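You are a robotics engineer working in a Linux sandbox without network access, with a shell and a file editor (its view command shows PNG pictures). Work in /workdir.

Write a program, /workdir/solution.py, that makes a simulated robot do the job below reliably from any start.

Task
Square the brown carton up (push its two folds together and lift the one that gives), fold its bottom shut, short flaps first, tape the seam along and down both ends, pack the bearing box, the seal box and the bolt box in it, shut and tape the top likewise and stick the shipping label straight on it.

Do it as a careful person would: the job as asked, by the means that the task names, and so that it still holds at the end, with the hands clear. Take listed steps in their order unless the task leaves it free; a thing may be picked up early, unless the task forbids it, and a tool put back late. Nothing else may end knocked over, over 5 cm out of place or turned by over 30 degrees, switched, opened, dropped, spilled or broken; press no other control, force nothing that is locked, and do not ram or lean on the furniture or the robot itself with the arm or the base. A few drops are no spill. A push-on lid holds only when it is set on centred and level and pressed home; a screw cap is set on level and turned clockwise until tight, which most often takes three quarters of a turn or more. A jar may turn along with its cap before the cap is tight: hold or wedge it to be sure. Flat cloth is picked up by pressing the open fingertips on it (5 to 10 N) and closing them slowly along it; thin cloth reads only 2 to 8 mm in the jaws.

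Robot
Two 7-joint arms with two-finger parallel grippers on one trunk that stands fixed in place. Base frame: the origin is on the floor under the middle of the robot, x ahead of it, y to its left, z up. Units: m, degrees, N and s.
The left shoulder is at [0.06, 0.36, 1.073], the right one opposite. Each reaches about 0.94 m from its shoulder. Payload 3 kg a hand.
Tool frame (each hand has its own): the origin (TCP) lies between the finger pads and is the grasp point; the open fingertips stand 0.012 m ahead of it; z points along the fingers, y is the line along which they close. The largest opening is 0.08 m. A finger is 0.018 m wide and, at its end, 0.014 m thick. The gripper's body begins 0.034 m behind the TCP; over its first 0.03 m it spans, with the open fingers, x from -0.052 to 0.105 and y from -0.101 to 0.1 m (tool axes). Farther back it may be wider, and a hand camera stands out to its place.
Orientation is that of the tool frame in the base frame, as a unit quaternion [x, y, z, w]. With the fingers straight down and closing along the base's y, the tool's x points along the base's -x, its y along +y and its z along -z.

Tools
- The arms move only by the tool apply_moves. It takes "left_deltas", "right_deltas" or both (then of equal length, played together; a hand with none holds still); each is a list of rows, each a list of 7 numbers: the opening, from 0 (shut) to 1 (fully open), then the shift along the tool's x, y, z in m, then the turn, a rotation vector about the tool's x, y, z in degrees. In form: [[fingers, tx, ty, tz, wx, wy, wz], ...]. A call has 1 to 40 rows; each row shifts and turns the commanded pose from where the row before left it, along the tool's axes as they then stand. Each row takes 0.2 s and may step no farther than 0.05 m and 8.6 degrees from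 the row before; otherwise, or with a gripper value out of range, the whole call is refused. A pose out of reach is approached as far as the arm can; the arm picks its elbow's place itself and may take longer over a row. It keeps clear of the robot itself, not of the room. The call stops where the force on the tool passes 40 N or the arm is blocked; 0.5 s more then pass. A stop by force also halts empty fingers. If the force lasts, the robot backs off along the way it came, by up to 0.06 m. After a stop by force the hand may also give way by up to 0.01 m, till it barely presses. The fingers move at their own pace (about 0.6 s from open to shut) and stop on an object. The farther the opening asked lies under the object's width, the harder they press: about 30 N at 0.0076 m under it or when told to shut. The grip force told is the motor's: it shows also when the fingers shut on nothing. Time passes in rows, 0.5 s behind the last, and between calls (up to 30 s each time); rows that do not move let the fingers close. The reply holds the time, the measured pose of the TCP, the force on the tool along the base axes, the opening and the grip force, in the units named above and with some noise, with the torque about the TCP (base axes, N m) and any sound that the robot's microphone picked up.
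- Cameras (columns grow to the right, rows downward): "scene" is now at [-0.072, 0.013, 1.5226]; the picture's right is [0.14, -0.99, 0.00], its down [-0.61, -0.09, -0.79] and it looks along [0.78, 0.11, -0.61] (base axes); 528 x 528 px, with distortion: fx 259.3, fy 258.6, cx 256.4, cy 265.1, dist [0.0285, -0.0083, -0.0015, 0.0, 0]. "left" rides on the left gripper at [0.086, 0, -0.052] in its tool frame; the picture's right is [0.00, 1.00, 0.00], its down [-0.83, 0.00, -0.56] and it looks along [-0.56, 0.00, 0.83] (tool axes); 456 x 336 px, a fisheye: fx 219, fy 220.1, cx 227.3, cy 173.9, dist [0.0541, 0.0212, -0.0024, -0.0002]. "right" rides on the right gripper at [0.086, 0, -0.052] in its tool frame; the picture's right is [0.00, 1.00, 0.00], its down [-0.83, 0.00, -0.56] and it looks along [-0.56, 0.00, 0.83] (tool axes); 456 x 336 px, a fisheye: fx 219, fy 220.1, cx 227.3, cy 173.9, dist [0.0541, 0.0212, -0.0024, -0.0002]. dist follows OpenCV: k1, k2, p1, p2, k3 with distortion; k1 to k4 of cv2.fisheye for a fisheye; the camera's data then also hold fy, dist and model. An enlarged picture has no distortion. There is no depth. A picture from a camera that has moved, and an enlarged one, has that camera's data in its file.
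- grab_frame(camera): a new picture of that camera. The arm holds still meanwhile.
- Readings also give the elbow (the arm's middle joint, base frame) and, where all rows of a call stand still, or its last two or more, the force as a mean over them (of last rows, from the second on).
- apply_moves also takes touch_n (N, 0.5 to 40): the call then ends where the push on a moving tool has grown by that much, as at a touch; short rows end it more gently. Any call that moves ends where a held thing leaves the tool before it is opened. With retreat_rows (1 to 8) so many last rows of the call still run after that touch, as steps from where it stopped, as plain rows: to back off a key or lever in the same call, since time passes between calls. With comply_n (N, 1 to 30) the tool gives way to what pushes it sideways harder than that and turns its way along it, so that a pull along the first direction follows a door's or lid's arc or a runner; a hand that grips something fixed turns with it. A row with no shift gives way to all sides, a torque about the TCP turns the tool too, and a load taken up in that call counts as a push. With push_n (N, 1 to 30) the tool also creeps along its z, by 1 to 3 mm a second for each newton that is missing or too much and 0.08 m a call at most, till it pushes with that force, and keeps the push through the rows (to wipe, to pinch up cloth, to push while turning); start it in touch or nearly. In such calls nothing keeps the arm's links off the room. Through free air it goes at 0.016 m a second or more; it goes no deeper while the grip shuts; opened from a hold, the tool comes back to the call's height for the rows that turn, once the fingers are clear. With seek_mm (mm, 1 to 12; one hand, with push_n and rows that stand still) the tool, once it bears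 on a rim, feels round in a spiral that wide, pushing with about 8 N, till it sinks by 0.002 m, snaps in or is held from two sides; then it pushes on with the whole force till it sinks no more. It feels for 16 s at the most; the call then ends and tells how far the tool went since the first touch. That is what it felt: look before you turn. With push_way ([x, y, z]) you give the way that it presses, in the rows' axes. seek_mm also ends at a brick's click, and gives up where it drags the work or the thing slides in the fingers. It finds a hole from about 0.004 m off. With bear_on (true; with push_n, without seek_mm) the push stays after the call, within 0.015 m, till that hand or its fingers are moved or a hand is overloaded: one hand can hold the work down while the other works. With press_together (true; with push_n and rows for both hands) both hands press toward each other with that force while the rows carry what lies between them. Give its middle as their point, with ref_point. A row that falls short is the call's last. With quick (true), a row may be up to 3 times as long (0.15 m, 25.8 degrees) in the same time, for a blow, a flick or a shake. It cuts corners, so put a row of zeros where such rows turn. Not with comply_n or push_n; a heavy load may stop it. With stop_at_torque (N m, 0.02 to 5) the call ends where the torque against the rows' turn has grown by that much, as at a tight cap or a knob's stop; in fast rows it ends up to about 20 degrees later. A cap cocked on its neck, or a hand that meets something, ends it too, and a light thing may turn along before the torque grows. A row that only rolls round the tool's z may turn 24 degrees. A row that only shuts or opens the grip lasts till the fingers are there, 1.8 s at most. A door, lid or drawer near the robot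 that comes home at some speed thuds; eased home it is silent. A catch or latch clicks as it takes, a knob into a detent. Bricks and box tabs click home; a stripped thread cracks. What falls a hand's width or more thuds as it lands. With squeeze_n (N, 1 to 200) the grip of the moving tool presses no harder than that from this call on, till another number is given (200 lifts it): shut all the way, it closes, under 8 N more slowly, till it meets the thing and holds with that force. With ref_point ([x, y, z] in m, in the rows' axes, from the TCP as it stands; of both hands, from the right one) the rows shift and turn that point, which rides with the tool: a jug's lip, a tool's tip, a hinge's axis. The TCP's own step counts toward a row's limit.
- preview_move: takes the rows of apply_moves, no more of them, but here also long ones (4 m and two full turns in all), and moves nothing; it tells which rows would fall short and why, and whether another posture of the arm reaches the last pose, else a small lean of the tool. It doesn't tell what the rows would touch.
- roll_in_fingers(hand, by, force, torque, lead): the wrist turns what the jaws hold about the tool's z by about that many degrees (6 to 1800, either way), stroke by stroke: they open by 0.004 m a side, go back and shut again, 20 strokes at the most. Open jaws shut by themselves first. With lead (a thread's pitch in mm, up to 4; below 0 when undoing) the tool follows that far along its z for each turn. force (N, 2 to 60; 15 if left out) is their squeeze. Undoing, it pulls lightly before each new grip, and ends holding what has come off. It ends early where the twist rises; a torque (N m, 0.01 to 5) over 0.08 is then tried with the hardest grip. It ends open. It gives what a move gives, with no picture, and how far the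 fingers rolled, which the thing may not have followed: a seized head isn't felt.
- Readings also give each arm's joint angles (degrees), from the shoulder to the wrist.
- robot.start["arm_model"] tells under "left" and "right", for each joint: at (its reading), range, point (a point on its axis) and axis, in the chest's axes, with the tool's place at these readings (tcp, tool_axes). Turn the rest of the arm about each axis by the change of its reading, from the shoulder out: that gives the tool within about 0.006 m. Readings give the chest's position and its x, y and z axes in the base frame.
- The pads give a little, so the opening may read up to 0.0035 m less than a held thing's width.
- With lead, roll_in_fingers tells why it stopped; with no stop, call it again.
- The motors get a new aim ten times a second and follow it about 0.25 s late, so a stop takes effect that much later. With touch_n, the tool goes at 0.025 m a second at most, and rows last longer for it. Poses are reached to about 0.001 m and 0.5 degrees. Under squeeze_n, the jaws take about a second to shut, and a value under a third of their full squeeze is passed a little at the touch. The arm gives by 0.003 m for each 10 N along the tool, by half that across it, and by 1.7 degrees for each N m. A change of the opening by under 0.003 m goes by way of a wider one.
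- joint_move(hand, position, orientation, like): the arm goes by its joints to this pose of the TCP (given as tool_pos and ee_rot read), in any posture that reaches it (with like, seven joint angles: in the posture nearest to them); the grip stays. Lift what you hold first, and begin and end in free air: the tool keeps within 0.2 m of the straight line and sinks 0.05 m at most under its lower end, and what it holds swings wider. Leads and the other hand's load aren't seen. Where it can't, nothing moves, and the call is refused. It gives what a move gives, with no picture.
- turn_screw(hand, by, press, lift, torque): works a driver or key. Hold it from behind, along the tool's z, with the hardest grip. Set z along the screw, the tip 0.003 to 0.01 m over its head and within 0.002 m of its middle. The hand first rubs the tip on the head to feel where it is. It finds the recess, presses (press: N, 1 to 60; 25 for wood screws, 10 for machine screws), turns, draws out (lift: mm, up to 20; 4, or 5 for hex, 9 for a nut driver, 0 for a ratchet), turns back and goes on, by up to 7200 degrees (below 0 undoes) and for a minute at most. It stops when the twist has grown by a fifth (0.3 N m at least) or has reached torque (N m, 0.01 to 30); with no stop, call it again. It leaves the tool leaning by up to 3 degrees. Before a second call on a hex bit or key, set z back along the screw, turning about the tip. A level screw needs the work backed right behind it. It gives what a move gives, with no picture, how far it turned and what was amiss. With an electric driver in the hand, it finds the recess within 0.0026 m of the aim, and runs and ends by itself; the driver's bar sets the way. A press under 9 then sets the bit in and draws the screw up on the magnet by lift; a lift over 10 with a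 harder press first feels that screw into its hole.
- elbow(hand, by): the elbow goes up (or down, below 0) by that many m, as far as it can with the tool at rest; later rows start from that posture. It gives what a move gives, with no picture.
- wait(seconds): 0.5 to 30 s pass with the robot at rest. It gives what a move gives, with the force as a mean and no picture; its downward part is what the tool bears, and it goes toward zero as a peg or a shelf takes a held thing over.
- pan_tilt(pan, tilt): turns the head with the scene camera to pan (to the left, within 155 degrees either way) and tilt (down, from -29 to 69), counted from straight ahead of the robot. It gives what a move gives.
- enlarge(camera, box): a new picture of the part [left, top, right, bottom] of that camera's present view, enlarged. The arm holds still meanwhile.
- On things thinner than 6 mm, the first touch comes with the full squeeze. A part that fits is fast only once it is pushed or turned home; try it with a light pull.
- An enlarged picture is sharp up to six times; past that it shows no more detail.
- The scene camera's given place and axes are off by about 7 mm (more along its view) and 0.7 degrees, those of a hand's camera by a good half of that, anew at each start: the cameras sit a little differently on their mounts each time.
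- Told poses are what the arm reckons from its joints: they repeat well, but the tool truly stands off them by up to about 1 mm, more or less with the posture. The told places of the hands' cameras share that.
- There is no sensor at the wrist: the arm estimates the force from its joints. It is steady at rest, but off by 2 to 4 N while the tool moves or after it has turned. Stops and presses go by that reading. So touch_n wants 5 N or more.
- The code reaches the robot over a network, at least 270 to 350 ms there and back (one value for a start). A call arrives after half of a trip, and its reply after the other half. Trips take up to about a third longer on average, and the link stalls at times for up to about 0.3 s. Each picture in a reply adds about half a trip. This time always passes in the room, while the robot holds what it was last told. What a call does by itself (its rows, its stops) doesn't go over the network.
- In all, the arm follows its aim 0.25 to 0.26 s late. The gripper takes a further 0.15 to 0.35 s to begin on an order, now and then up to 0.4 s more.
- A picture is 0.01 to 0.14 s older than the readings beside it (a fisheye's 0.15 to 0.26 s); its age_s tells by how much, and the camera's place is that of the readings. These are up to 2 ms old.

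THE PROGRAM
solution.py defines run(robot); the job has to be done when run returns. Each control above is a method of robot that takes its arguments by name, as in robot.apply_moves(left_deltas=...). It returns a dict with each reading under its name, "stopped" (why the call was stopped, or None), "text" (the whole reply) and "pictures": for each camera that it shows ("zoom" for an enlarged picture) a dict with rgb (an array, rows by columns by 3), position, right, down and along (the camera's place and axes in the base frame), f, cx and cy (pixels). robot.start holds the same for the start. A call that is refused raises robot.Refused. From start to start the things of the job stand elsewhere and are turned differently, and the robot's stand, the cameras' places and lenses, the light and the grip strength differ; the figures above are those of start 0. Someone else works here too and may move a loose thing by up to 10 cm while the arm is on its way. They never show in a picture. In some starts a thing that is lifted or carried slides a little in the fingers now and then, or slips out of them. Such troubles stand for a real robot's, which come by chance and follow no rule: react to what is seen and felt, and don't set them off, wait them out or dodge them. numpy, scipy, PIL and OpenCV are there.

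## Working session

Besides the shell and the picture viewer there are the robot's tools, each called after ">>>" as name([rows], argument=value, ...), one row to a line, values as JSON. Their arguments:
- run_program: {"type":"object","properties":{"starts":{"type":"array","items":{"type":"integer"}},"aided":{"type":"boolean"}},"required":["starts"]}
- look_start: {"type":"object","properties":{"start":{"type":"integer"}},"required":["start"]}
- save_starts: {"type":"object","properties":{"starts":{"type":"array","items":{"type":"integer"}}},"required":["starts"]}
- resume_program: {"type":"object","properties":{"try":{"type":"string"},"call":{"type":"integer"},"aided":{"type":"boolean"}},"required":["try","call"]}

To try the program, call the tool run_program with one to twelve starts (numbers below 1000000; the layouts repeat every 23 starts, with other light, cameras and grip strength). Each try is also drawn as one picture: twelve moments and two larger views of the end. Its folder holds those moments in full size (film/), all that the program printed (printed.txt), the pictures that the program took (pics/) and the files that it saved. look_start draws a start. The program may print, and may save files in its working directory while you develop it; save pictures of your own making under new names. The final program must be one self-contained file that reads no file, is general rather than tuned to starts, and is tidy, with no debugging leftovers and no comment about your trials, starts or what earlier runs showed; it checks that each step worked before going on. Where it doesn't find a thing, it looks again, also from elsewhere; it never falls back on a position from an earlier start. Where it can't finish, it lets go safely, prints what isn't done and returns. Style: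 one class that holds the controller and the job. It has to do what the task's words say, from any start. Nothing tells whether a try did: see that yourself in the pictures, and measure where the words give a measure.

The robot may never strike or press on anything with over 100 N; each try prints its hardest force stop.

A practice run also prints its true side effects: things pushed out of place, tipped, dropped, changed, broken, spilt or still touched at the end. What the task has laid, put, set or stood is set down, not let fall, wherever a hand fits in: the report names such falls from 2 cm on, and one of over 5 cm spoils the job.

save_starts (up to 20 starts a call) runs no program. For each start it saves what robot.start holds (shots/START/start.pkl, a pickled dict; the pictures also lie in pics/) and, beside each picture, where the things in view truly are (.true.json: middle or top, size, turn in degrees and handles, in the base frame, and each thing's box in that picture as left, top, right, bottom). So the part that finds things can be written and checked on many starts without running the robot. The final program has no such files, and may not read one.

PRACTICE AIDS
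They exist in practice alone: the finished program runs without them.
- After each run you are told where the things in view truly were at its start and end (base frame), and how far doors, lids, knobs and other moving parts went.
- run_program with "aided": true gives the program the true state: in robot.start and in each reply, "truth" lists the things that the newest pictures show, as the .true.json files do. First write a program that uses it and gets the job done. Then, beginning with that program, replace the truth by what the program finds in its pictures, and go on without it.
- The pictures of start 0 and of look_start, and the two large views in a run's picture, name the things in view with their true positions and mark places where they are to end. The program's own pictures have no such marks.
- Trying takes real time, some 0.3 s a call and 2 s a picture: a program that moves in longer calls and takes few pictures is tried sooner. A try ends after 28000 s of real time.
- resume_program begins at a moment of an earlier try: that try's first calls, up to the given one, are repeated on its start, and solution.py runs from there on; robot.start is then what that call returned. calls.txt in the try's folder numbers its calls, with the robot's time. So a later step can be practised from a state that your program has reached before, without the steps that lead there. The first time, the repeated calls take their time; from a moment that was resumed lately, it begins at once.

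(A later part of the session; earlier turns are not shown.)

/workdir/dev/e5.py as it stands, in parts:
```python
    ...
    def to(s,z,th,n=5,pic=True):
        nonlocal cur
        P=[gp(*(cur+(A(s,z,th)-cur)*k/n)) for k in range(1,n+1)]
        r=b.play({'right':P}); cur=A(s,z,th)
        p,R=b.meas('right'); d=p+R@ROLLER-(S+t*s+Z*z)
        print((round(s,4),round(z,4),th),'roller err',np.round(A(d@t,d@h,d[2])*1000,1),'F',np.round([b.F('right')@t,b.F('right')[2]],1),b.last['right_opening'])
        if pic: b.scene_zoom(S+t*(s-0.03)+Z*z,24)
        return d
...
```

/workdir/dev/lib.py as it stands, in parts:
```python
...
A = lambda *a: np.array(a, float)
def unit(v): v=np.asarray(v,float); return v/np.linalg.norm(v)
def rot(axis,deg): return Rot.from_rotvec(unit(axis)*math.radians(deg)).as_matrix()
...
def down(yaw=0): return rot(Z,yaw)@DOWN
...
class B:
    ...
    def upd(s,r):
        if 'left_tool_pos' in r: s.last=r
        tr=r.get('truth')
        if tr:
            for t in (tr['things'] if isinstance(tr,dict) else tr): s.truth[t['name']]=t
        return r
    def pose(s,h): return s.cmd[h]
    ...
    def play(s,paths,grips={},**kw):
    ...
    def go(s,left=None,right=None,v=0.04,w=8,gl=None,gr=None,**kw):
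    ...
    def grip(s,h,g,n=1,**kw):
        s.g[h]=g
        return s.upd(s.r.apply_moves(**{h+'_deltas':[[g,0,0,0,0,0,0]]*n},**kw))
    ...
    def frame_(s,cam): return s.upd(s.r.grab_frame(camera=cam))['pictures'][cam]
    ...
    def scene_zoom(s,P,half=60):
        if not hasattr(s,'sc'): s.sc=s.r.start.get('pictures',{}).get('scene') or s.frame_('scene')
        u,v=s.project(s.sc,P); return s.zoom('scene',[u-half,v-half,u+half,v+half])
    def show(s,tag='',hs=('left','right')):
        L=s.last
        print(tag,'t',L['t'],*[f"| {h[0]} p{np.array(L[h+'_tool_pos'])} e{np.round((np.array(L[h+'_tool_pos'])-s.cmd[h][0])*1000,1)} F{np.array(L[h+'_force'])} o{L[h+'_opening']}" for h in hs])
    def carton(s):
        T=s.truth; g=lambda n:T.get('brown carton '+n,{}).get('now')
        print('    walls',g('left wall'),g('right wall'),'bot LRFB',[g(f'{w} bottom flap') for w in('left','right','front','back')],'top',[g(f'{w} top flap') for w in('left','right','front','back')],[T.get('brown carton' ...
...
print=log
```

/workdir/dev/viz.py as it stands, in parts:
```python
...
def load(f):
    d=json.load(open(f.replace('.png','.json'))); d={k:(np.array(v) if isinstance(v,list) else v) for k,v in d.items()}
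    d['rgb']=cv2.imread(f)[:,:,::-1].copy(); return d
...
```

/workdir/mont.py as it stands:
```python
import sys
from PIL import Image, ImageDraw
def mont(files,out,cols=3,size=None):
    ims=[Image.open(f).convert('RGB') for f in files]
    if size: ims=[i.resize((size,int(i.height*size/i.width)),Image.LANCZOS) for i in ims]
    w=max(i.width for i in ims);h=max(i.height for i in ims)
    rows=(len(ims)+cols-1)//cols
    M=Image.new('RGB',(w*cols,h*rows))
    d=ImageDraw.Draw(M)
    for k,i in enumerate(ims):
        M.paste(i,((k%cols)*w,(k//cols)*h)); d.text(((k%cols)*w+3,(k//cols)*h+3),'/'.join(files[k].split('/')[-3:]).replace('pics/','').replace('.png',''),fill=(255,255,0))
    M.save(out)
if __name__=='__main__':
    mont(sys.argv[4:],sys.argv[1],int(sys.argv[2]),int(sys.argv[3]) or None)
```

```bash
cd /workdir; for f in dev/sq.py dev/gun.py dev/e5.py dev/kin.py dev/viz.py mk.sh lg.sh last.sh; do echo "#### $f"; cat $f; done
```

```text
#### dev/sq.py
L,W=0.21,0.15
def sq_pose(a,x,yM,pre):
    """a: opening angle; hands pinch the two folds, diagonal brought level"""
    ar=math.radians(a)
    d=math.sqrt(L*L+W*W+2*L*W*math.cos(ar))
    gC=math.atan2(L*math.sin(ar),W+L*math.cos(ar))
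    phi=gC*np.interp(a,[12,45],[1,0])
    hC=W*math.sin(gC-phi); hA=hC+d*math.sin(phi)
    half=d*math.cos(phi)/2+0.0036*math.sin(ar/2)-0.0005
    tl=np.interp(a,[40,110],[0,25]); tr=np.interp(a,[60,110],[0,10])
    RL=rot(X,-tl)@down(-90); RR=rot(X,tr)@down(90)
    zt=np.interp(a,[5,30],[0.0045,0.0])
    lift=np.interp(a,[12,45],[0,0.004])
    pA=A(x,yM+half-pre,0.7436+hA+lift); pC=A(x,yM-half+pre,0.7436+hC+lift)
    pL=pA-RL@A(-0.009,0,zt); pR=pC-RR@A(-0.009,0,zt)
    pL[2]=max(pL[2],0.753); pR[2]=max(pR[2],0.753)
    return (pL,RL),(pR,RR)
def square(b,x,yM,top=100,verbose=False):
    b.go(right=(A(x,yM-0.2,0.85),down(90)),left=(A(x,yM+0.2,0.85),down(-90)),gl=0.6,gr=0.6)
    l,r=sq_pose(2,x,yM,-0.006)
    b.go(left=l[0]+A(0,0,0.01),right=r[0]+A(0,0,0.01),v=0.02); b.go(left=l,right=r,v=0.003)
    l,r=sq_pose(2,x,yM,0.016); b.go(left=l,right=r,v=0.004)
    sweep(b,x,yM,2,top)
PRE=lambda a:np.interp(a,[2,6,12,25,45],[0.016,0.016,0.011,0.007,0.003])
def sweep(b,x,yM,a0,a1):
    aa=[a0]
    while abs(aa[-1]-a1)>1e-6: aa.append(aa[-1]+np.clip(a1-aa[-1],-3,1 if aa[-1]<12 else 3))
    P=[sq_pose(a,x,yM,PRE(a)) for a in aa[1:]]
    b.play({'left':[p[0] for p in P],'right':[p[1] for p in P]})
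#### dev/gun.py
ROLLER=A(-0.215,-0.033,0)
def gun_pose(c,n,w,th):
    """roller centre c, n: direction into the surface, w: from gun toward wrist, th: lean"""
    u=rot(w,-th)@unit(n); v=np.cross(w,u); R=np.column_stack([-u,v,-np.asarray(w,float)])
    return np.asarray(c,float)-R@ROLLER,R
def pick_gun(b,H0=A(0.665,-0.389,0.769),yaw=10):
    R=down(yaw); H=H0-R[:,0]*0.02
    b.go(right=[(H+A(0,0,0.12),R)],gr=1)
    b.go(right=(H,R),v=0.015); b.grip('right',0); b.go(right=H+A(0,0,0.2),v=0.03)
#### dev/e5.py
def run(robot):
    b=B(robot)
    pick_gun(b)
    psi=60; zt=0.7525
    h=A(math.cos(math.radians(psi)),math.sin(math.radians(psi)),0); t=np.cross(Z,h); w=-h
    S=A(0.72,-0.13,zt+0.012)
    gp=lambda s,z,th:gun_pose(S+t*s+Z*z,-Z,w,th)
    b.go(left=(A(0.70,0.12,0.80),down(0)),gl=0.3); b.go(left=A(0.70,0.12,0.765),v=0.01); b.go(left=A(0.70,0.12,0.757),v=0.003)
    b.go(right=A(0.65,-0.35,1.05))
    b.jm('right',*gp(0,0.08,38),like=[-24,57,37,80,88,49,80]); print(b.last['right_joint angles'])
    b.go(right=gp(0,0.01,38),v=0.01)
    def to(s,z,th,n=5,pic=True):
        nonlocal cur
        P=[gp(*(cur+(A(s,z,th)-cur)*k/n)) for k in range(1,n+1)]
        r=b.play({'right':P}); cur=A(s,z,th)
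        p,R=b.meas('right'); d=p+R@ROLLER-(S+t*s+Z*z)
        print((round(s,4),round(z,4),th),'roller err',np.round(A(d@t,d@h,d[2])*1000,1),'F',np.round([b.F('right')@t,b.F('right')[2]],1),b.last['right_opening'])
        if pic: b.scene_zoom(S+t*(s-0.03)+Z*z,24)
        return d
    cur=A(0,0.01,38)
    z=0.01
    while z>-0.02:
        z-=0.004
        if to(0,z,38,2,pic=False)[2]>0.007: break
    to(0,z,38,1)
    to(0.01,z,38,pic=False);to(0.02,z,35); to(0.07,z,25); 
    to(0.09,0.02,25); to(0.09,0.03,45); to(0.09,0.045,60); to(0.10,0.06,72); to(0.13,0.08,72)
#### dev/kin.py
import pickle, numpy as np
from scipy.spatial.transform import Rotation as Rot
from scipy.optimize import least_squares
_st=pickle.load(open('/workdir/shots/0/start.pkl','rb'))
class Arm:
    def __init__(s,h):
        m=_st['arm_model'][h]; s.h=h
        s.at=np.array(m['at']); s.rng=np.array(m['range'],float); s.pt=np.array(m['point'])+[0,0,1.073]
        s.ax=np.array(m['axis']); s.ax/=np.linalg.norm(s.ax,axis=1)[:,None]
        s.tcp=np.array(m['tcp'])+[0,0,1.073]; s.R=Rot.from_matrix(np.array(m['tool_axes']).T).as_matrix()
    def fk(s,q,full=False):
        R=np.eye(3);t=np.zeros(3);P=[];Ax=[]
        for i in range(7):
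            P.append(R@s.pt[i]+t);Ax.append(R@s.ax[i])
            a=np.radians(q[i]-s.at[i]);k=s.ax[i];K=np.array([[0,-k[2],k[1]],[k[2],0,-k[0]],[-k[1],k[0],0]])
            r=np.eye(3)+np.sin(a)*K+(1-np.cos(a))*K@K
            t=t+R@(s.pt[i]-r@s.pt[i]);R=R@r
        if full: return R@s.tcp+t,R@s.R,np.array(P),np.array(Ax)
        return R@s.tcp+t,R@s.R
    def ik(s,p,R,q0=None,it=60,margin=4):
        q=np.array(s.at if q0 is None else q0,float); mid=s.rng.mean(1); half=(s.rng[:,1]-s.rng[:,0])/2
        for k in range(it):
            a,B,P,Ax=s.fk(q,True)
            e=np.r_[p-a,0.3*Rot.from_matrix(R@B.T).as_rotvec()]
            J=np.vstack([np.cross(Ax,a-P).T,0.3*Ax.T])
            u=(q-mid)/half; w=1/(1+30*np.abs(u)**12)
            Ji=(J*w).T@np.linalg.inv((J*w)@J.T+1e-4*np.eye(6))
            n=np.linalg.norm(e); e=e*min(1,0.08/max(n,1e-9))
            g=-0.15*u**3*(k<it-10)
            q=np.clip(q+np.degrees(Ji@e+(np.eye(7)-Ji@J)@g),s.rng[:,0]+margin,s.rng[:,1]-margin)
        a,B=s.fk(q)
        return q,np.linalg.norm(p-a),np.degrees(Rot.from_matrix(R@B.T).magnitude())
    def sols(s,p,R,n=12,seed=0):
        rg=np.random.default_rng(seed);out=[]
        for i in range(n):
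            q0=s.at if i==0 else rg.uniform(s.rng[:,0]*0.7,s.rng[:,1]*0.7)
            q,e,a=s.ik(p,R,q0,80)
            if e<0.002 and a<0.5 and not any(np.abs(q-o).max()<15 for o in out): out.append(q)
        return out
    def marg(s,q): return np.minimum(q-s.rng[:,0],s.rng[:,1]-q).min()
ARM={h:Arm(h) for h in('left','right')}
if __name__=='__main__':
    np.set_printoptions(precision=3,suppress=True)
    for k in (1,5):
        st=pickle.load(open(f'/workdir/shots/{k}/start.pkl','rb'))
        for h in ARM: print(ARM[h].fk(st[h+'_joint angles'])[0],st[h+'_tool_pos'])
    print(ARM['right'].fk([0,0,0,90,0,90,0],True))
    print(ARM['left'].fk([0,0,0,90,0,90,0],True))
#### dev/viz.py
import json,cv2,numpy as np
from scipy.spatial.transform import Rotation as Rot
def load(f):
    d=json.load(open(f.replace('.png','.json'))); d={k:(np.array(v) if isinstance(v,list) else v) for k,v in d.items()}
    d['rgb']=cv2.imread(f)[:,:,::-1].copy(); return d
def project(pic,P):
    d=np.asarray(P,float)-pic['position']; x,y,z=d@pic['right'],d@pic['down'],d@pic['along']
    if pic.get('model')=='fisheye':
        r=np.hypot(x,y); th=np.arctan2(r,z); k=pic['dist']; td=th*(1+k[0]*th**2+k[1]*th**4+k[2]*th**6+k[3]*th**8)
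        a,b=x/r*td,y/r*td
    else:
        a,b=x/z,y/z
        if 'dist' in pic:
            k=pic['dist']; r2=a*a+b*b; f=1+k[0]*r2+k[1]*r2*r2
            a,b=a*f+2*k[2]*a*b+k[3]*(r2+2*a*a),b*f+k[2]*(r2+2*b*b)+2*k[3]*a*b
    return np.stack([pic['cx']+pic['f']*a,pic['cy']+pic.get('fy',pic['f'])*b],-1)
def rect(pic,o,ex,ey,xr,yr,res=0.00025,grid=0.01):
    xs=np.arange(xr[0],xr[1],res); ys=np.arange(yr[1],yr[0],-res)
    P=np.asarray(o)+xs[None,:,None]*ex+ys[:,None,None]*ey
    uv=project(pic,P).astype(np.float32)
    im=cv2.remap(pic['rgb'],uv[...,0],uv[...,1],cv2.INTER_CUBIC)
    if grid:
        ov=im.copy()
        for x in np.arange(np.ceil(xr[0]/grid)*grid,xr[1],grid):
            u=int(round((x-xr[0])/res)); cv2.line(ov,(u,0),(u,len(ys)),(0,255,255),1); cv2.putText(im,f'{x*1000:.0f}',(u+1,12),0,0.35,(255,0,0),1)
        for y in np.arange(np.ceil(yr[0]/grid)*grid,yr[1],grid):
            v=int(round((yr[1]-y)/res)); cv2.line(ov,(0,v),(len(xs),v),(0,255,255),1); cv2.putText(im,f'{y*1000:.0f}',(1,v-1),0,0.35,(255,0,0),1)
        im=cv2.addWeighted(im,0.75,ov,0.25,0)
    return im
def save(f,im): cv2.imwrite(f,im[:,:,::-1])
#### mk.sh
#!/bin/bash
cat /workdir/dev/lib.py "$@" > /workdir/solution.py; python3 -m py_compile /workdir/solution.py
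#### lg.sh
#!/bin/bash
cd $(/workdir/last.sh $2); cat log.txt | cut -c1-${1:-220}; tail -5 printed.txt | grep -i -B3 -A3 error
#### last.sh
#!/bin/bash
ls -d /workdir/runs/*/ | sort -V | tail -${1:-1} | head -1
```

View /workdir/start0/pics/000_scene.png

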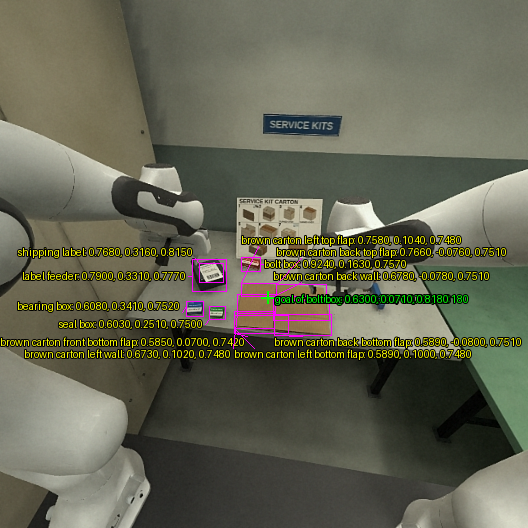

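```bash
cd /workdir; ls runs; ls runs/*015*/ runs/*015*/pics | head -60; python3 -c "
import json
d=json.load(open([f for f in __import__('glob').glob('shots/8/**/*scene*.true.json',recursive=True)][0]))
for t in (d['things'] if isinstance(d,dict) else d): print(t)
"; ls shots/8; cat runs/*015*/printed.txt | tail -40
```

```text
002_start0
004_start8
005_start8
006_start8
007_start8
008_start8
009_start8
010_start8
011_start8
012_start8
013_start8
014_start8
015_start8
runs/015_start8/:
calls.txt
film
film.png
log.txt
pics
printed.txt
solution.py

runs/015_start8/pics:
000_left.json
000_left.png
000_right.json
000_right.png
000_scene.json
000_scene.png
026_zoom.json
026_zoom.png
030_zoom.json
030_zoom.png
032_zoom.json
032_zoom.png
034_zoom.json
034_zoom.png
037_zoom.json
037_zoom.png
039_zoom.json
039_zoom.png
042_zoom.json
042_zoom.png
044_zoom.json
044_zoom.png
{'name': 'brown carton', 'centre': [0.73, 0.06, 0.742], 'size': [0.21, 0.101, 0.004], 'yaw': -90.0, 'tilt': 0, 'foot_top_z': [0.74, 0.743]}
{'name': 'bearing box', 'centre': [0.65, 0.34, 0.752], 'size': [0.056, 0.056, 0.024], 'yaw': -93.0, 'tilt': 0, 'foot_top_z': [0.74, 0.764], 'box': [200, 302, 215, 315]}
{'name': 'brown carton inside', 'top': [0.685, 0.06, 0.818], 'size': [0.198, 0.138], 'yaw': -90.0}
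{'name': 'seal box', 'centre': [0.66, 0.24, 0.75], 'size': [0.052, 0.052, 0.02], 'yaw': -86.0, 'tilt': 0, 'foot_top_z': [0.74, 0.76], 'box': [223, 304, 236, 314]}
{'name': 'bolt box', 'centre': [0.91, 0.175, 0.757], 'size': [0.085, 0.045, 0.034], 'yaw': -93.0, 'tilt': 0, 'foot_top_z': [0.74, 0.774], 'box': [242, 270, 259, 281]}
{'name': 'shipping label', 'centre': [0.815, 0.335, 0.815], 'size': [0.076, 0.114, 0.0], 'yaw': -90.0, 'tilt': 0, 'foot_top_z': [0.814, 0.816], 'box': [205, 269, 226, 284]}
{'name': 'brown carton back bottom flap', 'centre': [0.641, -0.09, 0.751], 'handles': [[0.611, -0.124, 0.751]], 'moves': 'turns', 'axis': [0.0, -1.0, 0.0], 'pivot': [0.679, -0.09, 0.751], 'now': 0.0, 'shut_open': [90.0, 0.0], 'box': [278, 309, 327, 327]}
{'name': 'brown carton back wall', 'centre': [0.73, -0.09, 0.751], 'moves': 'turns', 'axis': [-1.0, 0.0, 0.0], 'pivot': [0.73, -0.195, 0.749], 'now': 178.0, 'shut_open': [90.0, 0.0], 'box': [278, 295, 326, 314]}
{'name': 'brown carton front bottom flap', 'centre': [0.641, 0.06, 0.742], 'handles': [[0.611, 0.094, 0.742]], 'moves': 'turns', 'axis': [0.0, 1.0, 0.0], 'pivot': [0.679, 0.06, 0.742], 'now': 0.0, 'shut_open': [90.0, 0.0], 'box': [244, 311, 290, 325]}
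{'name': 'brown carton left bottom flap', 'centre': [0.645, 0.09, 0.748], 'handles': [[0.615, 0.066, 0.749]], 'moves': 'turns', 'axis': [0.0, -1.0, 0.03], 'pivot': [0.683, 0.09, 0.748], 'now': 0.0, 'shut_open': [90.0, 0.0], 'box': [244, 307, 278, 322]}
{'name': 'brown carton left wall', 'centre': [0.73, 0.09, 0.748], 'moves': 'turns', 'axis': [-1.0, 0.0, 0.0], 'pivot': [0.73, 0.015, 0.749], 'now': 2.0, 'shut_open': [90.0, 0.0], 'box': [246, 294, 279, 309]}
{'name': 'brown carton back top flap', 'centre': [0.819, -0.09, 0.751], 'handles': [[0.849, -0.09, 0.751]], 'moves': 'turns', 'axis': [0.0, 1.0, 0.0], 'pivot': [0.781, -0.09, 0.751], 'now': 0.0, 'shut_open': [90.0, 0.0], 'box': [279, 285, 318, 297]}
{'name': 'label feeder', 'centre': [0.841, 0.335, 0.777], 'size': [0.12, 0.118, 0.075], 'yaw': -90.0, 'tilt': 0, 'foot_top_z': [0.74, 0.815], 'box': [204, 266, 233, 291]}
{'name': 'blue tape gun', 'centre': [0.754, -0.356, 0.769], 'size': [0.307, 0.125, 0.058], 'yaw': 10.0, 'tilt': 0, 'foot_top_z': [0.74, 0.798], 'handles': [[0.665, -0.389, 0.769]], 'box': [342, 277, 383, 330]}
{'name': 'brown carton front top flap', 'centre': [0.819, 0.06, 0.742], 'handles': [[0.849, 0.06, 0.742]], 'moves': 'turns', 'axis': [0.0, -1.0, 0.0], 'pivot': [0.781, 0.06, 0.742], 'now': 0.0, 'shut_open': [90.0, 0.0]}
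{'name': 'brown carton left top flap', 'centre': [0.815, 0.09, 0.748], 'handles': [[0.845, 0.09, 0.748]], 'moves': 'turns', 'axis': [0.0, 1.0, -0.03], 'pivot': [0.777, 0.09, 0.748], 'now': 0.0, 'shut_open': [90.0, 0.0], 'box': [250, 284, 279, 295]}
pics
start.pkl
```

```bash
cd /workdir; ls runs/004*/pics runs/005*/pics runs/012*/pics runs/013*/pics runs/014*/pics pics | grep -v json | head -120; ls *.png dev/*.png /tmp/*.png 2>/dev/null; cat runs/015*/log.txt | cut -c1-200; cat runs/015*/calls.txt | head -20
```

```text
pics:

runs/004_start8/pics:
000_left.png
000_right.png
000_scene.png
006_zoom.png
011_zoom.png
018_zoom.png
024_zoom.png
027_zoom.png

runs/005_start8/pics:
000_left.png
000_right.png
000_scene.png
002_zoom.png
009_zoom.png
011_scene.png
014_zoom.png
018_zoom.png
022_zoom.png
025_zoom.png
029_zoom.png

runs/012_start8/pics:
000_left.png
000_right.png
000_scene.png
017_zoom.png
019_zoom.png
021_zoom.png
024_zoom.png
026_zoom.png
029_zoom.png
031_zoom.png
033_zoom.png

runs/013_start8/pics:
000_left.png
000_right.png
000_scene.png
017_zoom.png
019_zoom.png
022_zoom.png
024_zoom.png
027_zoom.png
029_zoom.png
031_zoom.png
034_zoom.png

runs/014_start8/pics:
000_left.png
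000_right.png
000_scene.png
007_scene.png
027_zoom.png
031_zoom.png
033_zoom.png
035_zoom.png
038_zoom.png
040_zoom.png
043_zoom.png
045_zoom.png
/tmp/m.png
   TEXT ['stopped in row 7 (right hand): the held thing left the tool; the commanded pose is now the measured one']
[-24.5, 53.4, 36.6, 81.1, 87.8, 49.9, 83.1]
(0, 0.006, 38) roller err [0.6 1.2 0.2] F [-2.6  0. ] 0.0
(0, 0.002, 38) roller err [0.6 0.8 0. ] F [-1.4 -1.1] 0.0
(0, -0.002, 38) roller err [0.6 1.2 0.7] F [-1.7 -1.1] 0.0
(0, -0.006, 38) roller err [0.9 0.7 0.1] F [-2.4 -0.7] 0.0
(0, -0.01, 38) roller err [0.7 0.3 0.2] F [-2.  -0.7] 0.0
(0, -0.014, 38) roller err [0.3 0.4 0.6] F [-1.5 -2.1] 0.0
(0, -0.018, 38) roller err [1.4 1.4 0.5] F [-0.6 -0.7] 0.0
(0, -0.022, 38) roller err [ 0.9  1.5 -0.5] F [-1.1 -1.2] 0.0
(0, -0.022, 38) roller err [1.1 1.1 0.7] F [-1.5 -0.5] 0.0
(0.01, -0.022, 38) roller err [0.2 0.7 0.5] F [-2.2 -0.8] 0.0
(0.02, -0.022, 35) roller err [1.  3.  0.7] F [-0.7 -0.1] 0.0
(0.07, -0.022, 25) roller err [0.2 2.4 0.4] F [-1.4 -1.6] 0.0
(0.09, 0.02, 25) roller err [0.9 2.  0.1] F [-0.7 -1.5] 0.0
(0.09, 0.03, 45) roller err [0.8 1.5 0.1] F [-1.6 -0.8] 0.0
(0.09, 0.045, 60) roller err [0.7 1.1 0.2] F [-2.1 -0.8] 0.0
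(0.1, 0.06, 72) roller err [-2.5  0.5  5.4] F [-2.9 26. ] 0.0
(0.13, 0.08, 72) roller err [0.7 2.1 0.4] F [-2.  -1.8] 0.0
1 2.5 s apply_moves
2 5.0 s apply_moves
3 6.8 s apply_moves
4 9.4 s apply_moves
5 13.0 s apply_moves
6 15.4 s apply_moves
7 16.9 s apply_moves
8 18.4 s apply_moves
9 21.6 s joint_move
10 23.8 s apply_moves
11 25.1 s apply_moves
12 26.4 s apply_moves
13 27.6 s apply_moves
14 28.9 s apply_moves
15 30.1 s apply_moves
16 31.4 s apply_moves
17 32.7 s apply_moves
18 33.9 s apply_moves
19 35.0 s apply_moves
20 35.3 s enlarge
```

```bash
cd /workdir; python3 mont.py /tmp/m.png 3 456 runs/004*/pics/0{06,11,18}_zoom.png runs/005*/pics/0{14,18,22}_zoom.png
```

```text
(no output)
```

View /tmp/m.png

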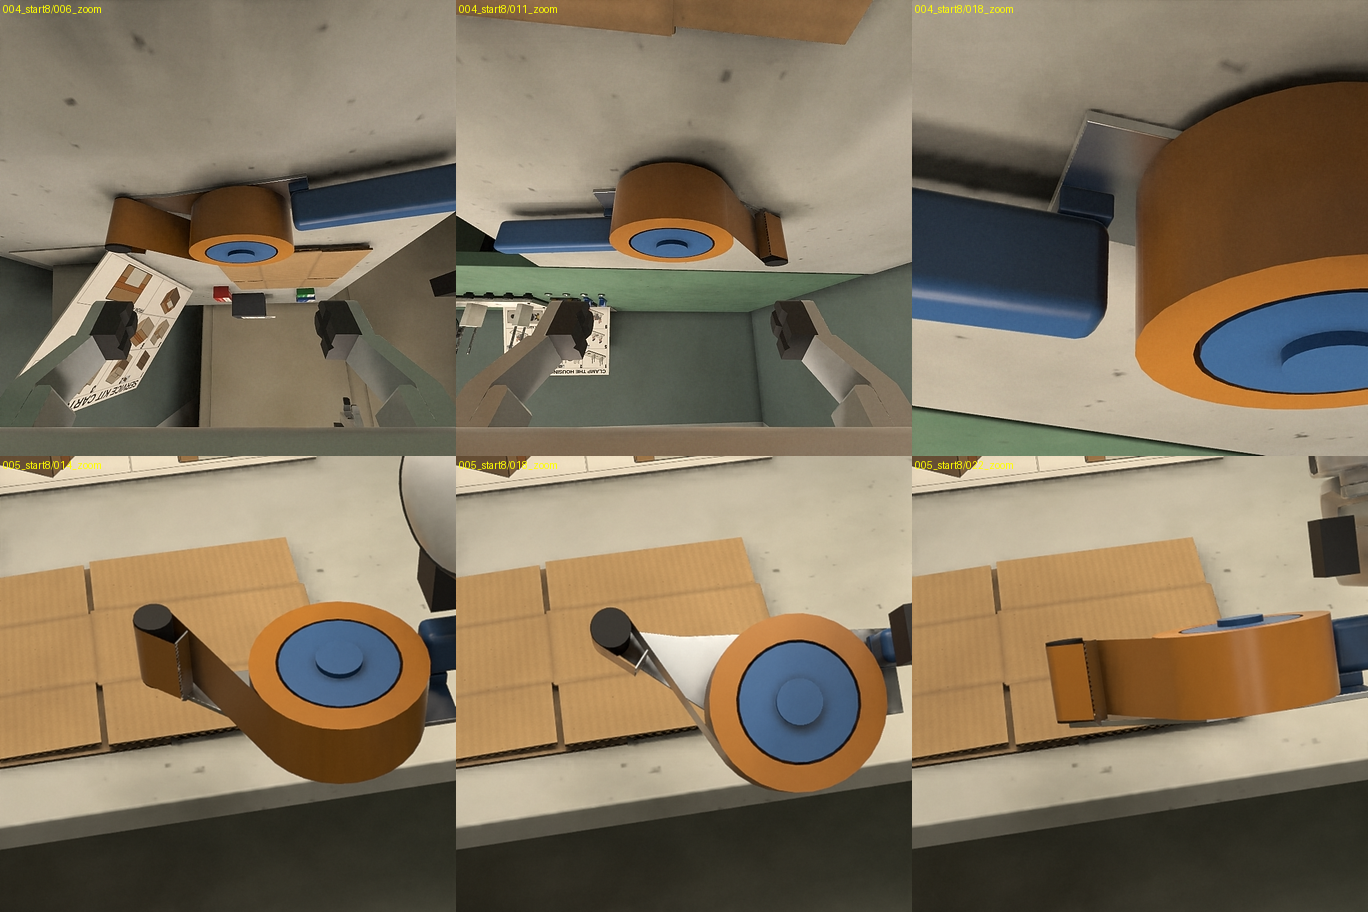

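```bash
cd /workdir; cat > dev/gun.py <<'E'
ROLLER=A(-0.215,-0.033,0)
def gun_pose(c,n,w,th):
    """roller centre c, n: direction into the surface, w: from gun toward wrist, th: lean"""
    u=rot(w,-th)@unit(n); v=np.cross(w,u); R=np.column_stack([-u,v,-np.asarray(w,float)])
    return np.asarray(c,float)-R@ROLLER,R
def pick_gun(b,H0=A(0.665,-0.389,0.769),yaw=10):
    for k in range(3):
        R=down(yaw); H=H0-R[:,0]*0.02
        b.go(right=[(H+A(0,0,0.12),R)],gr=1)
        b.go(right=(H,R),v=0.015); b.grip('right',0); b.go(right=H+A(0,0,0.2),v=0.03)
        print('pick',b.last['right_opening'])
        if b.last['right_opening']>0.015: return
        b.frame_('right'); g=b.truth['blue tape gun']; print(g); H0=A(*g['handles'][0]); yaw=g['yaw']
E
python3 - <<'E'
import re
s=open('/workdir/dev/e5.py').read()
s=s.replace("to(0.09,0.02,25); to(0.09,0.03,45); to(0.09,0.045,60); to(0.10,0.06,72); to(0.13,0.08,72)","to(0.09,0.02,25); to(0.09,0.04,45); to(0.09,0.07,60); to(0.10,0.09,72); to(0.13,0.11,72)")
open('/workdir/dev/e5.py','w').write(s)
E
./mk.sh dev/gun.py dev/e5.py
```

```text
(no output)
```

>>> run_program(starts=[9], aided=true)

```text
start 9: the program crashed; ended at 18 s after 9 calls; force stops 0; side effects: pk carton left is still touched; pk gun is still touched; picture: runs/016_start9/film.png
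truly, at the start (base frame, m): bearing box middle [0.65, 0.34, 0.752], turned -93.0 degrees; brown carton inside top [0.685, 0.06, 0.818], turned -90.0 degrees; seal box middle [0.66, 0.24, 0.75], turned -86.0 degrees; bolt box middle [0.91, 0.175, 0.757], turned -93.0 degrees; shipping label middle [0.815, 0.335, 0.815], turned -90.0 degrees; brown carton back bottom flap middle [0.641, -0.09, 0.751], turned to 0.0 degrees (shut 90.0, open 0.0); brown carton right bottom flap middle [0.645, -0.12, 0.744], turned to -0.0 degrees (shut 90.0, open 0.0); brown carton front bottom flap middle [0.641, 0.06, 0.742], turned to 0.0 degrees (shut 90.0, open 0.0); brown carton left bottom flap middle [0.645, 0.09, 0.748], turned to 0.0 degrees (shut 90.0, open 0.0); brown carton back wall middle [0.73, -0.09, 0.751], turned to 178.0 degrees (shut 90.0, open 0.0); brown carton left wall middle [0.73, 0.09, 0.748], turned to 2.0 degrees (shut 90.0, open 0.0); brown carton back top flap middle [0.819, -0.09, 0.751], turned to 0.0 degrees (shut 90.0, open 0.0); brown carton front top flap middle [0.819, 0.06, 0.742], turned to 0.0 degrees (shut 90.0, open 0.0); brown carton left top flap middle [0.815, 0.09, 0.748], turned to 0.0 degrees (shut 90.0, open 0.0); blue tape gun middle [0.754, -0.356, 0.769], turned 10.0 degrees
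truly, at the end (base frame, m): bearing box middle [0.65, 0.34, 0.752], turned -93.0 degrees; brown carton inside top [0.686, 0.06, 0.818], turned -90.0 degrees; seal box middle [0.66, 0.24, 0.75], turned -86.0 degrees; bolt box middle [0.91, 0.175, 0.757], turned -93.0 degrees; shipping label middle [0.815, 0.335, 0.815], turned -90.0 degrees; brown carton left wall middle [0.731, 0.09, 0.748], turned to 2.0 degrees (shut 90.0, open 0.0); brown carton left bottom flap middle [0.646, 0.09, 0.748], turned to 0.0 degrees (shut 90.0, open 0.0); brown carton front bottom flap middle [0.642, 0.06, 0.742], turned to 0.0 degrees (shut 90.0, open 0.0); blue tape gun middle [0.701, -0.324, 1.001], turned 10.0 degrees; brown carton left top flap middle [0.816, 0.09, 0.748], turned to 0.0 degrees (shut 90.0, open 0.0); brown carton back wall middle [0.73, -0.09, 0.751], turned to 178.0 degrees (shut 90.0, open 0.0); brown carton back bottom flap middle [0.642, -0.09, 0.751], turned to 0.0 degrees (shut 90.0, open 0.0); brown carton back top flap middle [0.819, -0.09, 0.751], turned to 0.0 degrees (shut 90.0, open 0.0); brown carton right wall middle [0.73, -0.121, 0.744], turned to 2.0 degrees (shut 90.0, open 0.0); brown carton right bottom flap middle [0.645, -0.12, 0.744], turned to -0.0 degrees (shut 90.0, open 0.0); label feeder middle [0.841, 0.335, 0.777], turned -90.0 degrees
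truly, parts that move: brown carton back bottom flap turns from 90 (shut) to 0 (open) degrees: 0 at the start, 0 to 0 on the way, 0 at the end; brown carton right bottom flap turns from 90 (shut) to 0 (open) degrees: -0 at the start, -0 to -0 on the way, -0 at the end; brown carton front bottom flap turns from 90 (shut) to 0 (open) degrees: 0 at the start, 0 to 0 on the way, 0 at the end; brown carton left bottom flap turns from 90 (shut) to 0 (open) degrees: 0 at the start, 0 to 0 on the way, 0 at the end; brown carton back wall turns from 90 (shut) to 0 (open) degrees: 178 at the start, 178 to 178 on the way, 178 at the end; brown carton left wall turns from 90 (shut) to 0 (open) degrees: 2 at the start, 2 to 2 on the way, 2 at the end; brown carton back top flap turns from 90 (shut) to 0 (open) degrees: 0 at the start, 0 to 0 on the way, 0 at the end; brown carton front top flap turns from 90 (shut) to 0 (open) degrees: 0 at the start, 0 to 0 on the way, 0 at the end
Traceback (most recent call last):
  File "solution.py", line 120, in run
    b.jm('right',*gp(0,0.08,38),like=[-24,57,37,80,88,49,80]); print(b.last['right_joint angles'])
    ~~~~^^^^^^^^^^^^^^^^^^^^^^^^^^^^^^^^^^^^^^^^^^^^^^^^^^^^^
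  File "solution.py", line 71, in jm
    r=s.upd(s.r.joint_move(hand=h,position=list(map(float,p)),orientation=list(map(float,Rot.from_matrix(R).as_quat())),**kw)); s.cmd[h]=s.meas(h); return r
            ~~~~~~~~~~~~~~^^^^^^^^^^^^^^^^^^^^^^^^^^^^^^^^^^^^^^^^^^^^^^^^^^^^^^^^^^^^^^^^^^^^^^^^^^^^^^^^^^^^^^^^^^^^^^^^^^^
Refused: it found no way there; nothing moved
```

```bash
cd /workdir
cat > dev/sq2.py <<'E'
L,W=0.21,0.15
def level(a):
    ar=math.radians(a); return math.degrees(math.atan2(L*math.sin(ar),W+L*math.cos(ar)))
def corners(a,rho,yM):
    c=A(-W*math.cos(math.radians(rho)),W*math.sin(math.radians(rho))); aa=A(L*math.cos(math.radians(a-rho)),L*math.sin(math.radians(a-rho)))
    b=A(yM-(c[0]+aa[0])/2,0.7436); return b+aa,b,b+c
def pinch(a,rho,x,yM,pre,tl=0,tr=0,lift=0):
    pa,pb,pc=corners(a,rho,yM); d=unit(pa-pc); e=0.0036*math.sin(math.radians(a)/2)-0.0005-pre
    pa=pa+d*e; pc=pc-d*e
    RL=rot(X,-tl)@down(-90); RR=rot(X,tr)@down(90); zt=np.interp(a,[5,30],[0.0045,0.0])
    pL=A(x,pa[0],pa[1]+lift)-RL@A(-0.009,0,zt); pR=A(x,pc[0],pc[1]+lift)-RR@A(-0.009,0,zt)
    pL[2]=max(pL[2],0.753); pR[2]=max(pR[2],0.753)
    return (pL,RL),(pR,RR)
PRE=lambda a:np.interp(a,[2,6,12,25,45],[0.016,0.016,0.011,0.007,0.003])
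def opening(a,x,yM,pre=None):
    return pinch(a,level(a)*np.interp(a,[12,45],[0,1]),x,yM,PRE(a) if pre is None else pre,np.interp(a,[40,110],[0,25]),np.interp(a,[60,110],[0,10]),np.interp(a,[12,45],[0,0.004]))
def play2(b,P,**kw): return b.play({'left':[p[0] for p in P],'right':[p[1] for p in P]},**kw)
def square(b,x,yM,top=100):
    b.go(right=(A(x,yM-0.2,0.85),down(90)),left=(A(x,yM+0.2,0.85),down(-90)),gl=0.6,gr=0.6)
    l,r=opening(2,x,yM,-0.006)
    b.go(left=l[0]+A(0,0,0.01),right=r[0]+A(0,0,0.01),v=0.02); b.go(left=l,right=r,v=0.003)
    l,r=opening(2,x,yM); b.go(left=l,right=r,v=0.004)
    play2(b,[opening(a,x,yM) for a in [*range(3,12),*range(12,top+1,3)]])
E
cat > dev/e6.py <<'E'
def run(robot):
    b=B(robot); x=0.73; yM=-0.015
    square(b,x,yM,132); b.carton()
    b.upd(robot.wait(seconds=5)); b.show()
    play2(b,[opening(a,x,yM) for a in range(129,95,-3)]); b.carton(); b.show()
    K=A([96,level(96),20,7,.004],[90,35,0,0,.002],[84,15,-10,0,0],[80,0,-15,0,0])
    for k0,k1 in zip(K,K[1:]):
        play2(b,[pinch(k[0],k[1],x,yM,0.003,k[2],k[3],k[4]) for k in np.linspace(k0,k1,9)[1:]]); b.carton(); b.show(); b.scene_zoom(A(x,yM,0.83),60)
    for a in (74,68,60):
        play2(b,[pinch(a,0,x,yM+(80-a)*0.0017,0.003,-15)]*2); b.carton()
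    b.go(left=b.pose('left')[0]+A(0,0.03,0.08),right=b.pose('right')[0]+A(0,-0.03,0.05),v=0.02); b.carton()
    b.upd(robot.wait(seconds=5));  b.scene_zoom(A(x,yM,0.83),60); b.carton()
    for k,t in b.truth.items():
        if 'wall' in k or k=='brown carton': print(t)
E
./mk.sh dev/sq2.py dev/e6.py
```

```text
(no output)
```

>>> run_program(starts=[9], aided=true)

```text
start 9: the program crashed; ended at 36 s after 13 calls; force stops 1, the hardest at 44 N; side effects: pk carton back is still touched; picture: runs/017_start9/film.png
truly, at the start (base frame, m): bearing box middle [0.65, 0.34, 0.752], turned -93.0 degrees; brown carton inside top [0.685, 0.06, 0.818], turned -90.0 degrees; seal box middle [0.66, 0.24, 0.75], turned -86.0 degrees; bolt box middle [0.91, 0.175, 0.757], turned -93.0 degrees; shipping label middle [0.815, 0.335, 0.815], turned -90.0 degrees; brown carton back bottom flap middle [0.641, -0.09, 0.751], turned to 0.0 degrees (shut 90.0, open 0.0); brown carton right bottom flap middle [0.645, -0.12, 0.744], turned to -0.0 degrees (shut 90.0, open 0.0); brown carton front bottom flap middle [0.641, 0.06, 0.742], turned to 0.0 degrees (shut 90.0, open 0.0); brown carton left bottom flap middle [0.645, 0.09, 0.748], turned to 0.0 degrees (shut 90.0, open 0.0); brown carton back wall middle [0.73, -0.09, 0.751], turned to 178.0 degrees (shut 90.0, open 0.0); brown carton left wall middle [0.73, 0.09, 0.748], turned to 2.0 degrees (shut 90.0, open 0.0); brown carton back top flap middle [0.819, -0.09, 0.751], turned to 0.0 degrees (shut 90.0, open 0.0); brown carton front top flap middle [0.819, 0.06, 0.742], turned to 0.0 degrees (shut 90.0, open 0.0); brown carton left top flap middle [0.815, 0.09, 0.748], turned to 0.0 degrees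 (shut 90.0, open 0.0); blue tape gun middle [0.754, -0.356, 0.769], turned 10.0 degrees
truly, at the end (base frame, m): brown carton middle [0.731, 0.011, 0.742], turned -90.0 degrees; bearing box middle [0.65, 0.34, 0.752], turned -93.0 degrees; brown carton inside top [0.686, 0.011, 0.818], turned -90.0 degrees; seal box middle [0.66, 0.24, 0.75], turned -86.0 degrees; bolt box middle [0.91, 0.175, 0.757], turned -93.0 degrees; shipping label middle [0.815, 0.335, 0.815], turned -90.0 degrees; brown carton right wall middle [0.732, -0.105, 0.818], turned to 83.1 degrees (shut 90.0, open 0.0); brown carton right top flap middle [0.817, -0.104, 0.818], turned to 0.0 degrees (shut 90.0, open 0.0); brown carton right bottom flap middle [0.647, -0.105, 0.818], turned to 0.0 degrees (shut 90.0, open 0.0); brown carton left wall middle [0.73, 0.109, 0.818], turned to 83.1 degrees (shut 90.0, open 0.0); brown carton back wall middle [0.731, -0.007, 0.894], turned to 96.9 degrees (shut 90.0, open 0.0); brown carton left top flap middle [0.815, 0.109, 0.818], turned to 0.0 degrees (shut 90.0, open 0.0); brown carton left bottom flap middle [0.645, 0.108, 0.818], turned to 0.0 degrees (shut 90.0, open 0.0); brown carton back top flap middle [0.82, -0.006, 0.894], turned to 0.0 degrees (shut 90.0, open 0.0); brown carton back bottom flap middle [0.642, -0.008, 0.894], turned to 0.0 degrees (shut 90.0, open 0.0); brown carton front top flap middle [0.82, 0.011, 0.742], turned to 0.3 degrees (shut 90.0, open 0.0)
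truly, parts that move: brown carton back bottom flap turns from 90 (shut) to 0 (open) degrees: 0 at the start, 0 to 0 on the way, 0 at the end; brown carton right bottom flap turns from 90 (shut) to 0 (open) degrees: -0 at the start, -0 to -0 on the way, 0 at the end; brown carton front bottom flap turns from 90 (shut) to 0 (open) degrees: 0 at the start, 0 to 0.1 on the way, 0.1 at the end; brown carton left bottom flap turns from 90 (shut) to 0 (open) degrees: 0 at the start, 0 to 0 on the way, 0 at the end; brown carton back wall turns from 90 (shut) to 0 (open) degrees: 178 at the start, 45 to 178 on the way, 96.9 at the end; brown carton left wall turns from 90 (shut) to 0 (open) degrees: 2 at the start, 2 to 135 on the way, 83.1 at the end; brown carton back top flap turns from 90 (shut) to 0 (open) degrees: 0 at the start, 0 to 0 on the way, 0 at the end; brown carton front top flap turns from 90 (shut) to 0 (open) degrees: 0 at the start, 0 to 0.3 on the way, 0.3 at the end
Traceback (most recent call last):
  File "solution.py", line 128, in run
    play2(b,[pinch(k[0],k[1],x,yM,0.003,k[2],k[3],k[4]) for k in np.linspace(k0,k1,9)[1:]]); b.carton(); b.show(); b.scene_zoom(A(x,yM,0.83),60)
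    ~~~~~^^^^^^^^^^^^^^^^^^^^^^^^^^^^^^^^^^^^^^^^^^^^^^^^^^^^^^^^^^^^^^^^^^^^^^^^^^^^^^^^^^
  File "solution.py", line 114, in play2
    def play2(b,P,**kw): return b.play({'left':[p[0] for p in P],'right':[p[1] for p in P]},**kw)
                                ~~~~~~^^^^^^^^^^^^^^^^^^^^^^^^^^^^^^^^^^^^^^^^^^^^^^^^^^^^^^^^^^^
  File "solution.py", line 46, in play
    r=s.upd(s.r.apply_moves(**{h+'_deltas':rows[h][i:i+40] for h in rows},**kw))
            ~~~~~~~~~~~~~~~^^^^^^^^^^^^^^^^^^^^^^^^^^^^^^^^^^^^^^^^^^^^^^^^^^^^
Refused: row 1 steps farther than a row can; nothing moved
```

```bash
cd /workdir; ./lg.sh 260; python3 mont.py /tmp/m.png 4 400 $(./last.sh)pics/*zoom.png
```

```text
    walls 135.0 None bot LRFB [0.0, 0.0, 0.0, 0.0] top [0.0, None, 0.0, 0.0] [None, None, None]
 t 26.6 | l p[0.7338 0.0784 0.8986] e[3.8 7.3 5.1] F[-2.7 22.5  9.8] o0.0481 | r p[ 0.7315 -0.1106  0.8938] e[ 1.5 -8.8 -2. ] F[  0.1 -17.8   1.3] o0.0481
    walls 80.7 None bot LRFB [0.0, 0.0, -0.0, 0.0] top [0.0, None, 0.0, 0.0] [None, None, None]
 t 30.0 | l p[0.7299 0.1146 0.8722] e[-0.1 -0.5 -0.2] F[-2.3  5.2  2.2] o0.0481 | r p[ 0.7295 -0.1452  0.8741] e[-0.5  0.4 -0.3] F[-0.4 -0.2  5.9] o0.0481
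    walls 82.4 None bot LRFB [0.0, 0.0, 0.0, 0.0] top [0.0, None, 0.3, 0.0] [None, None, None]
 t 33.2 | l p[0.7307 0.1154 0.9167] e[ 0.7  0.6 -0.6] F[-3.1  4.6  3.6] o0.0481 | r p[ 0.7326 -0.1435  0.8476] e[ 2.6  1.3 15.6] F[-3.8 -1.9 32.2] o0.0481
   TEXT ['stops so far: 1, the hardest at 44 N', 'stopped in row 3 (right hand): the force on the tool passed its limit at 44 N (the readings are from after the stop); the commanded pose is now the measured one']
    walls 83.1 83.1 bot LRFB [0.0, 0.0, 0.1, 0.0] top [0.0, None, 0.3, 0.0] [[0.731, 0.011, 0.742], -90.0, 0]
 t 35.2 | l p[0.7308 0.1148 0.9203] e[0. 0. 0.] F[-2.8  6.1  3.2] o0.0481 | r p[ 0.735  -0.1409  0.8487] e[0. 0. 0.] F[-1.7  0.2  9.3] o0.0481
```

View /tmp/m.png

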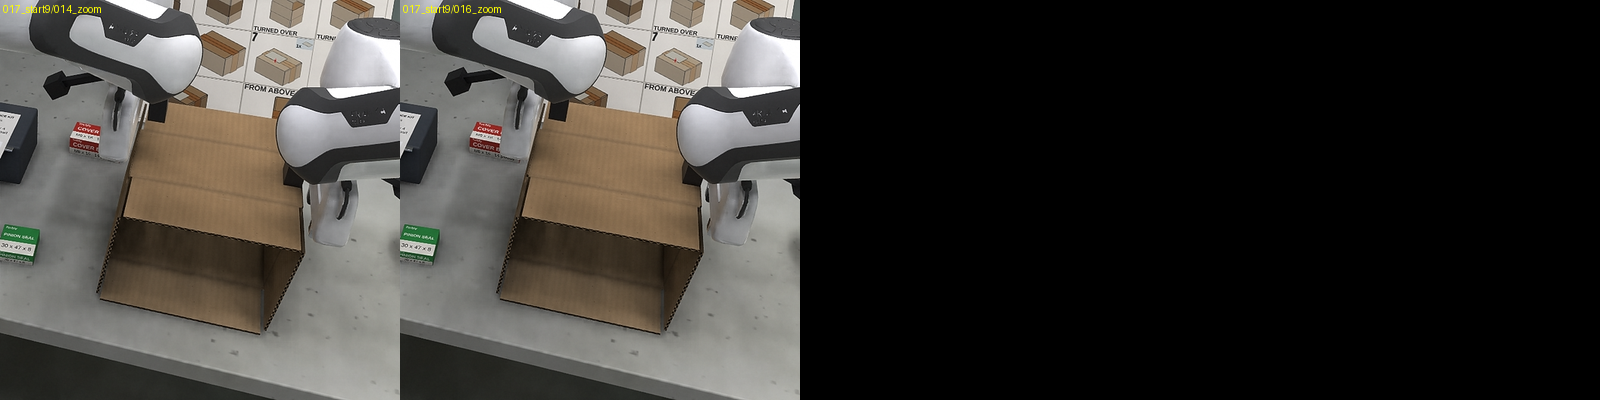

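```bash
cd /workdir; cat runs/017*/calls.txt; cat > dev/e7.py <<'E'
def run(robot):
    b=B(robot); x=0.73; yM=-0.015
    b.cmd=dict(zip(('left','right'),opening(132,x,yM)))
    b.upd(robot.wait(seconds=25)); b.show()
    for a0 in (129,120,111,102,93):
        play2(b,[opening(a,x,yM) for a in (a0,a0-3,a0-6)]); b.show(a0-6); b.carton()
    b.go(left=b.pose('left')[0]+A(0,0.04,0.03),right=b.pose('right')[0]+A(0,-0.04,0.03),v=0.02); b.carton()
    for t in (2,5,15,30):
        b.upd(robot.wait(seconds=t)); b.show(); b.carton()
E
./mk.sh dev/sq2.py dev/e7.py
```

```text
1 3.1 s apply_moves
2 5.1 s apply_moves
3 6.8 s apply_moves
4 8.8 s apply_moves
5 17.8 s apply_moves
6 20.7 s apply_moves
7 26.6 s wait
8 30.0 s apply_moves
9 33.2 s apply_moves
10 33.6 s enlarge
11 35.2 s apply_moves
12 35.5 s enlarge
```

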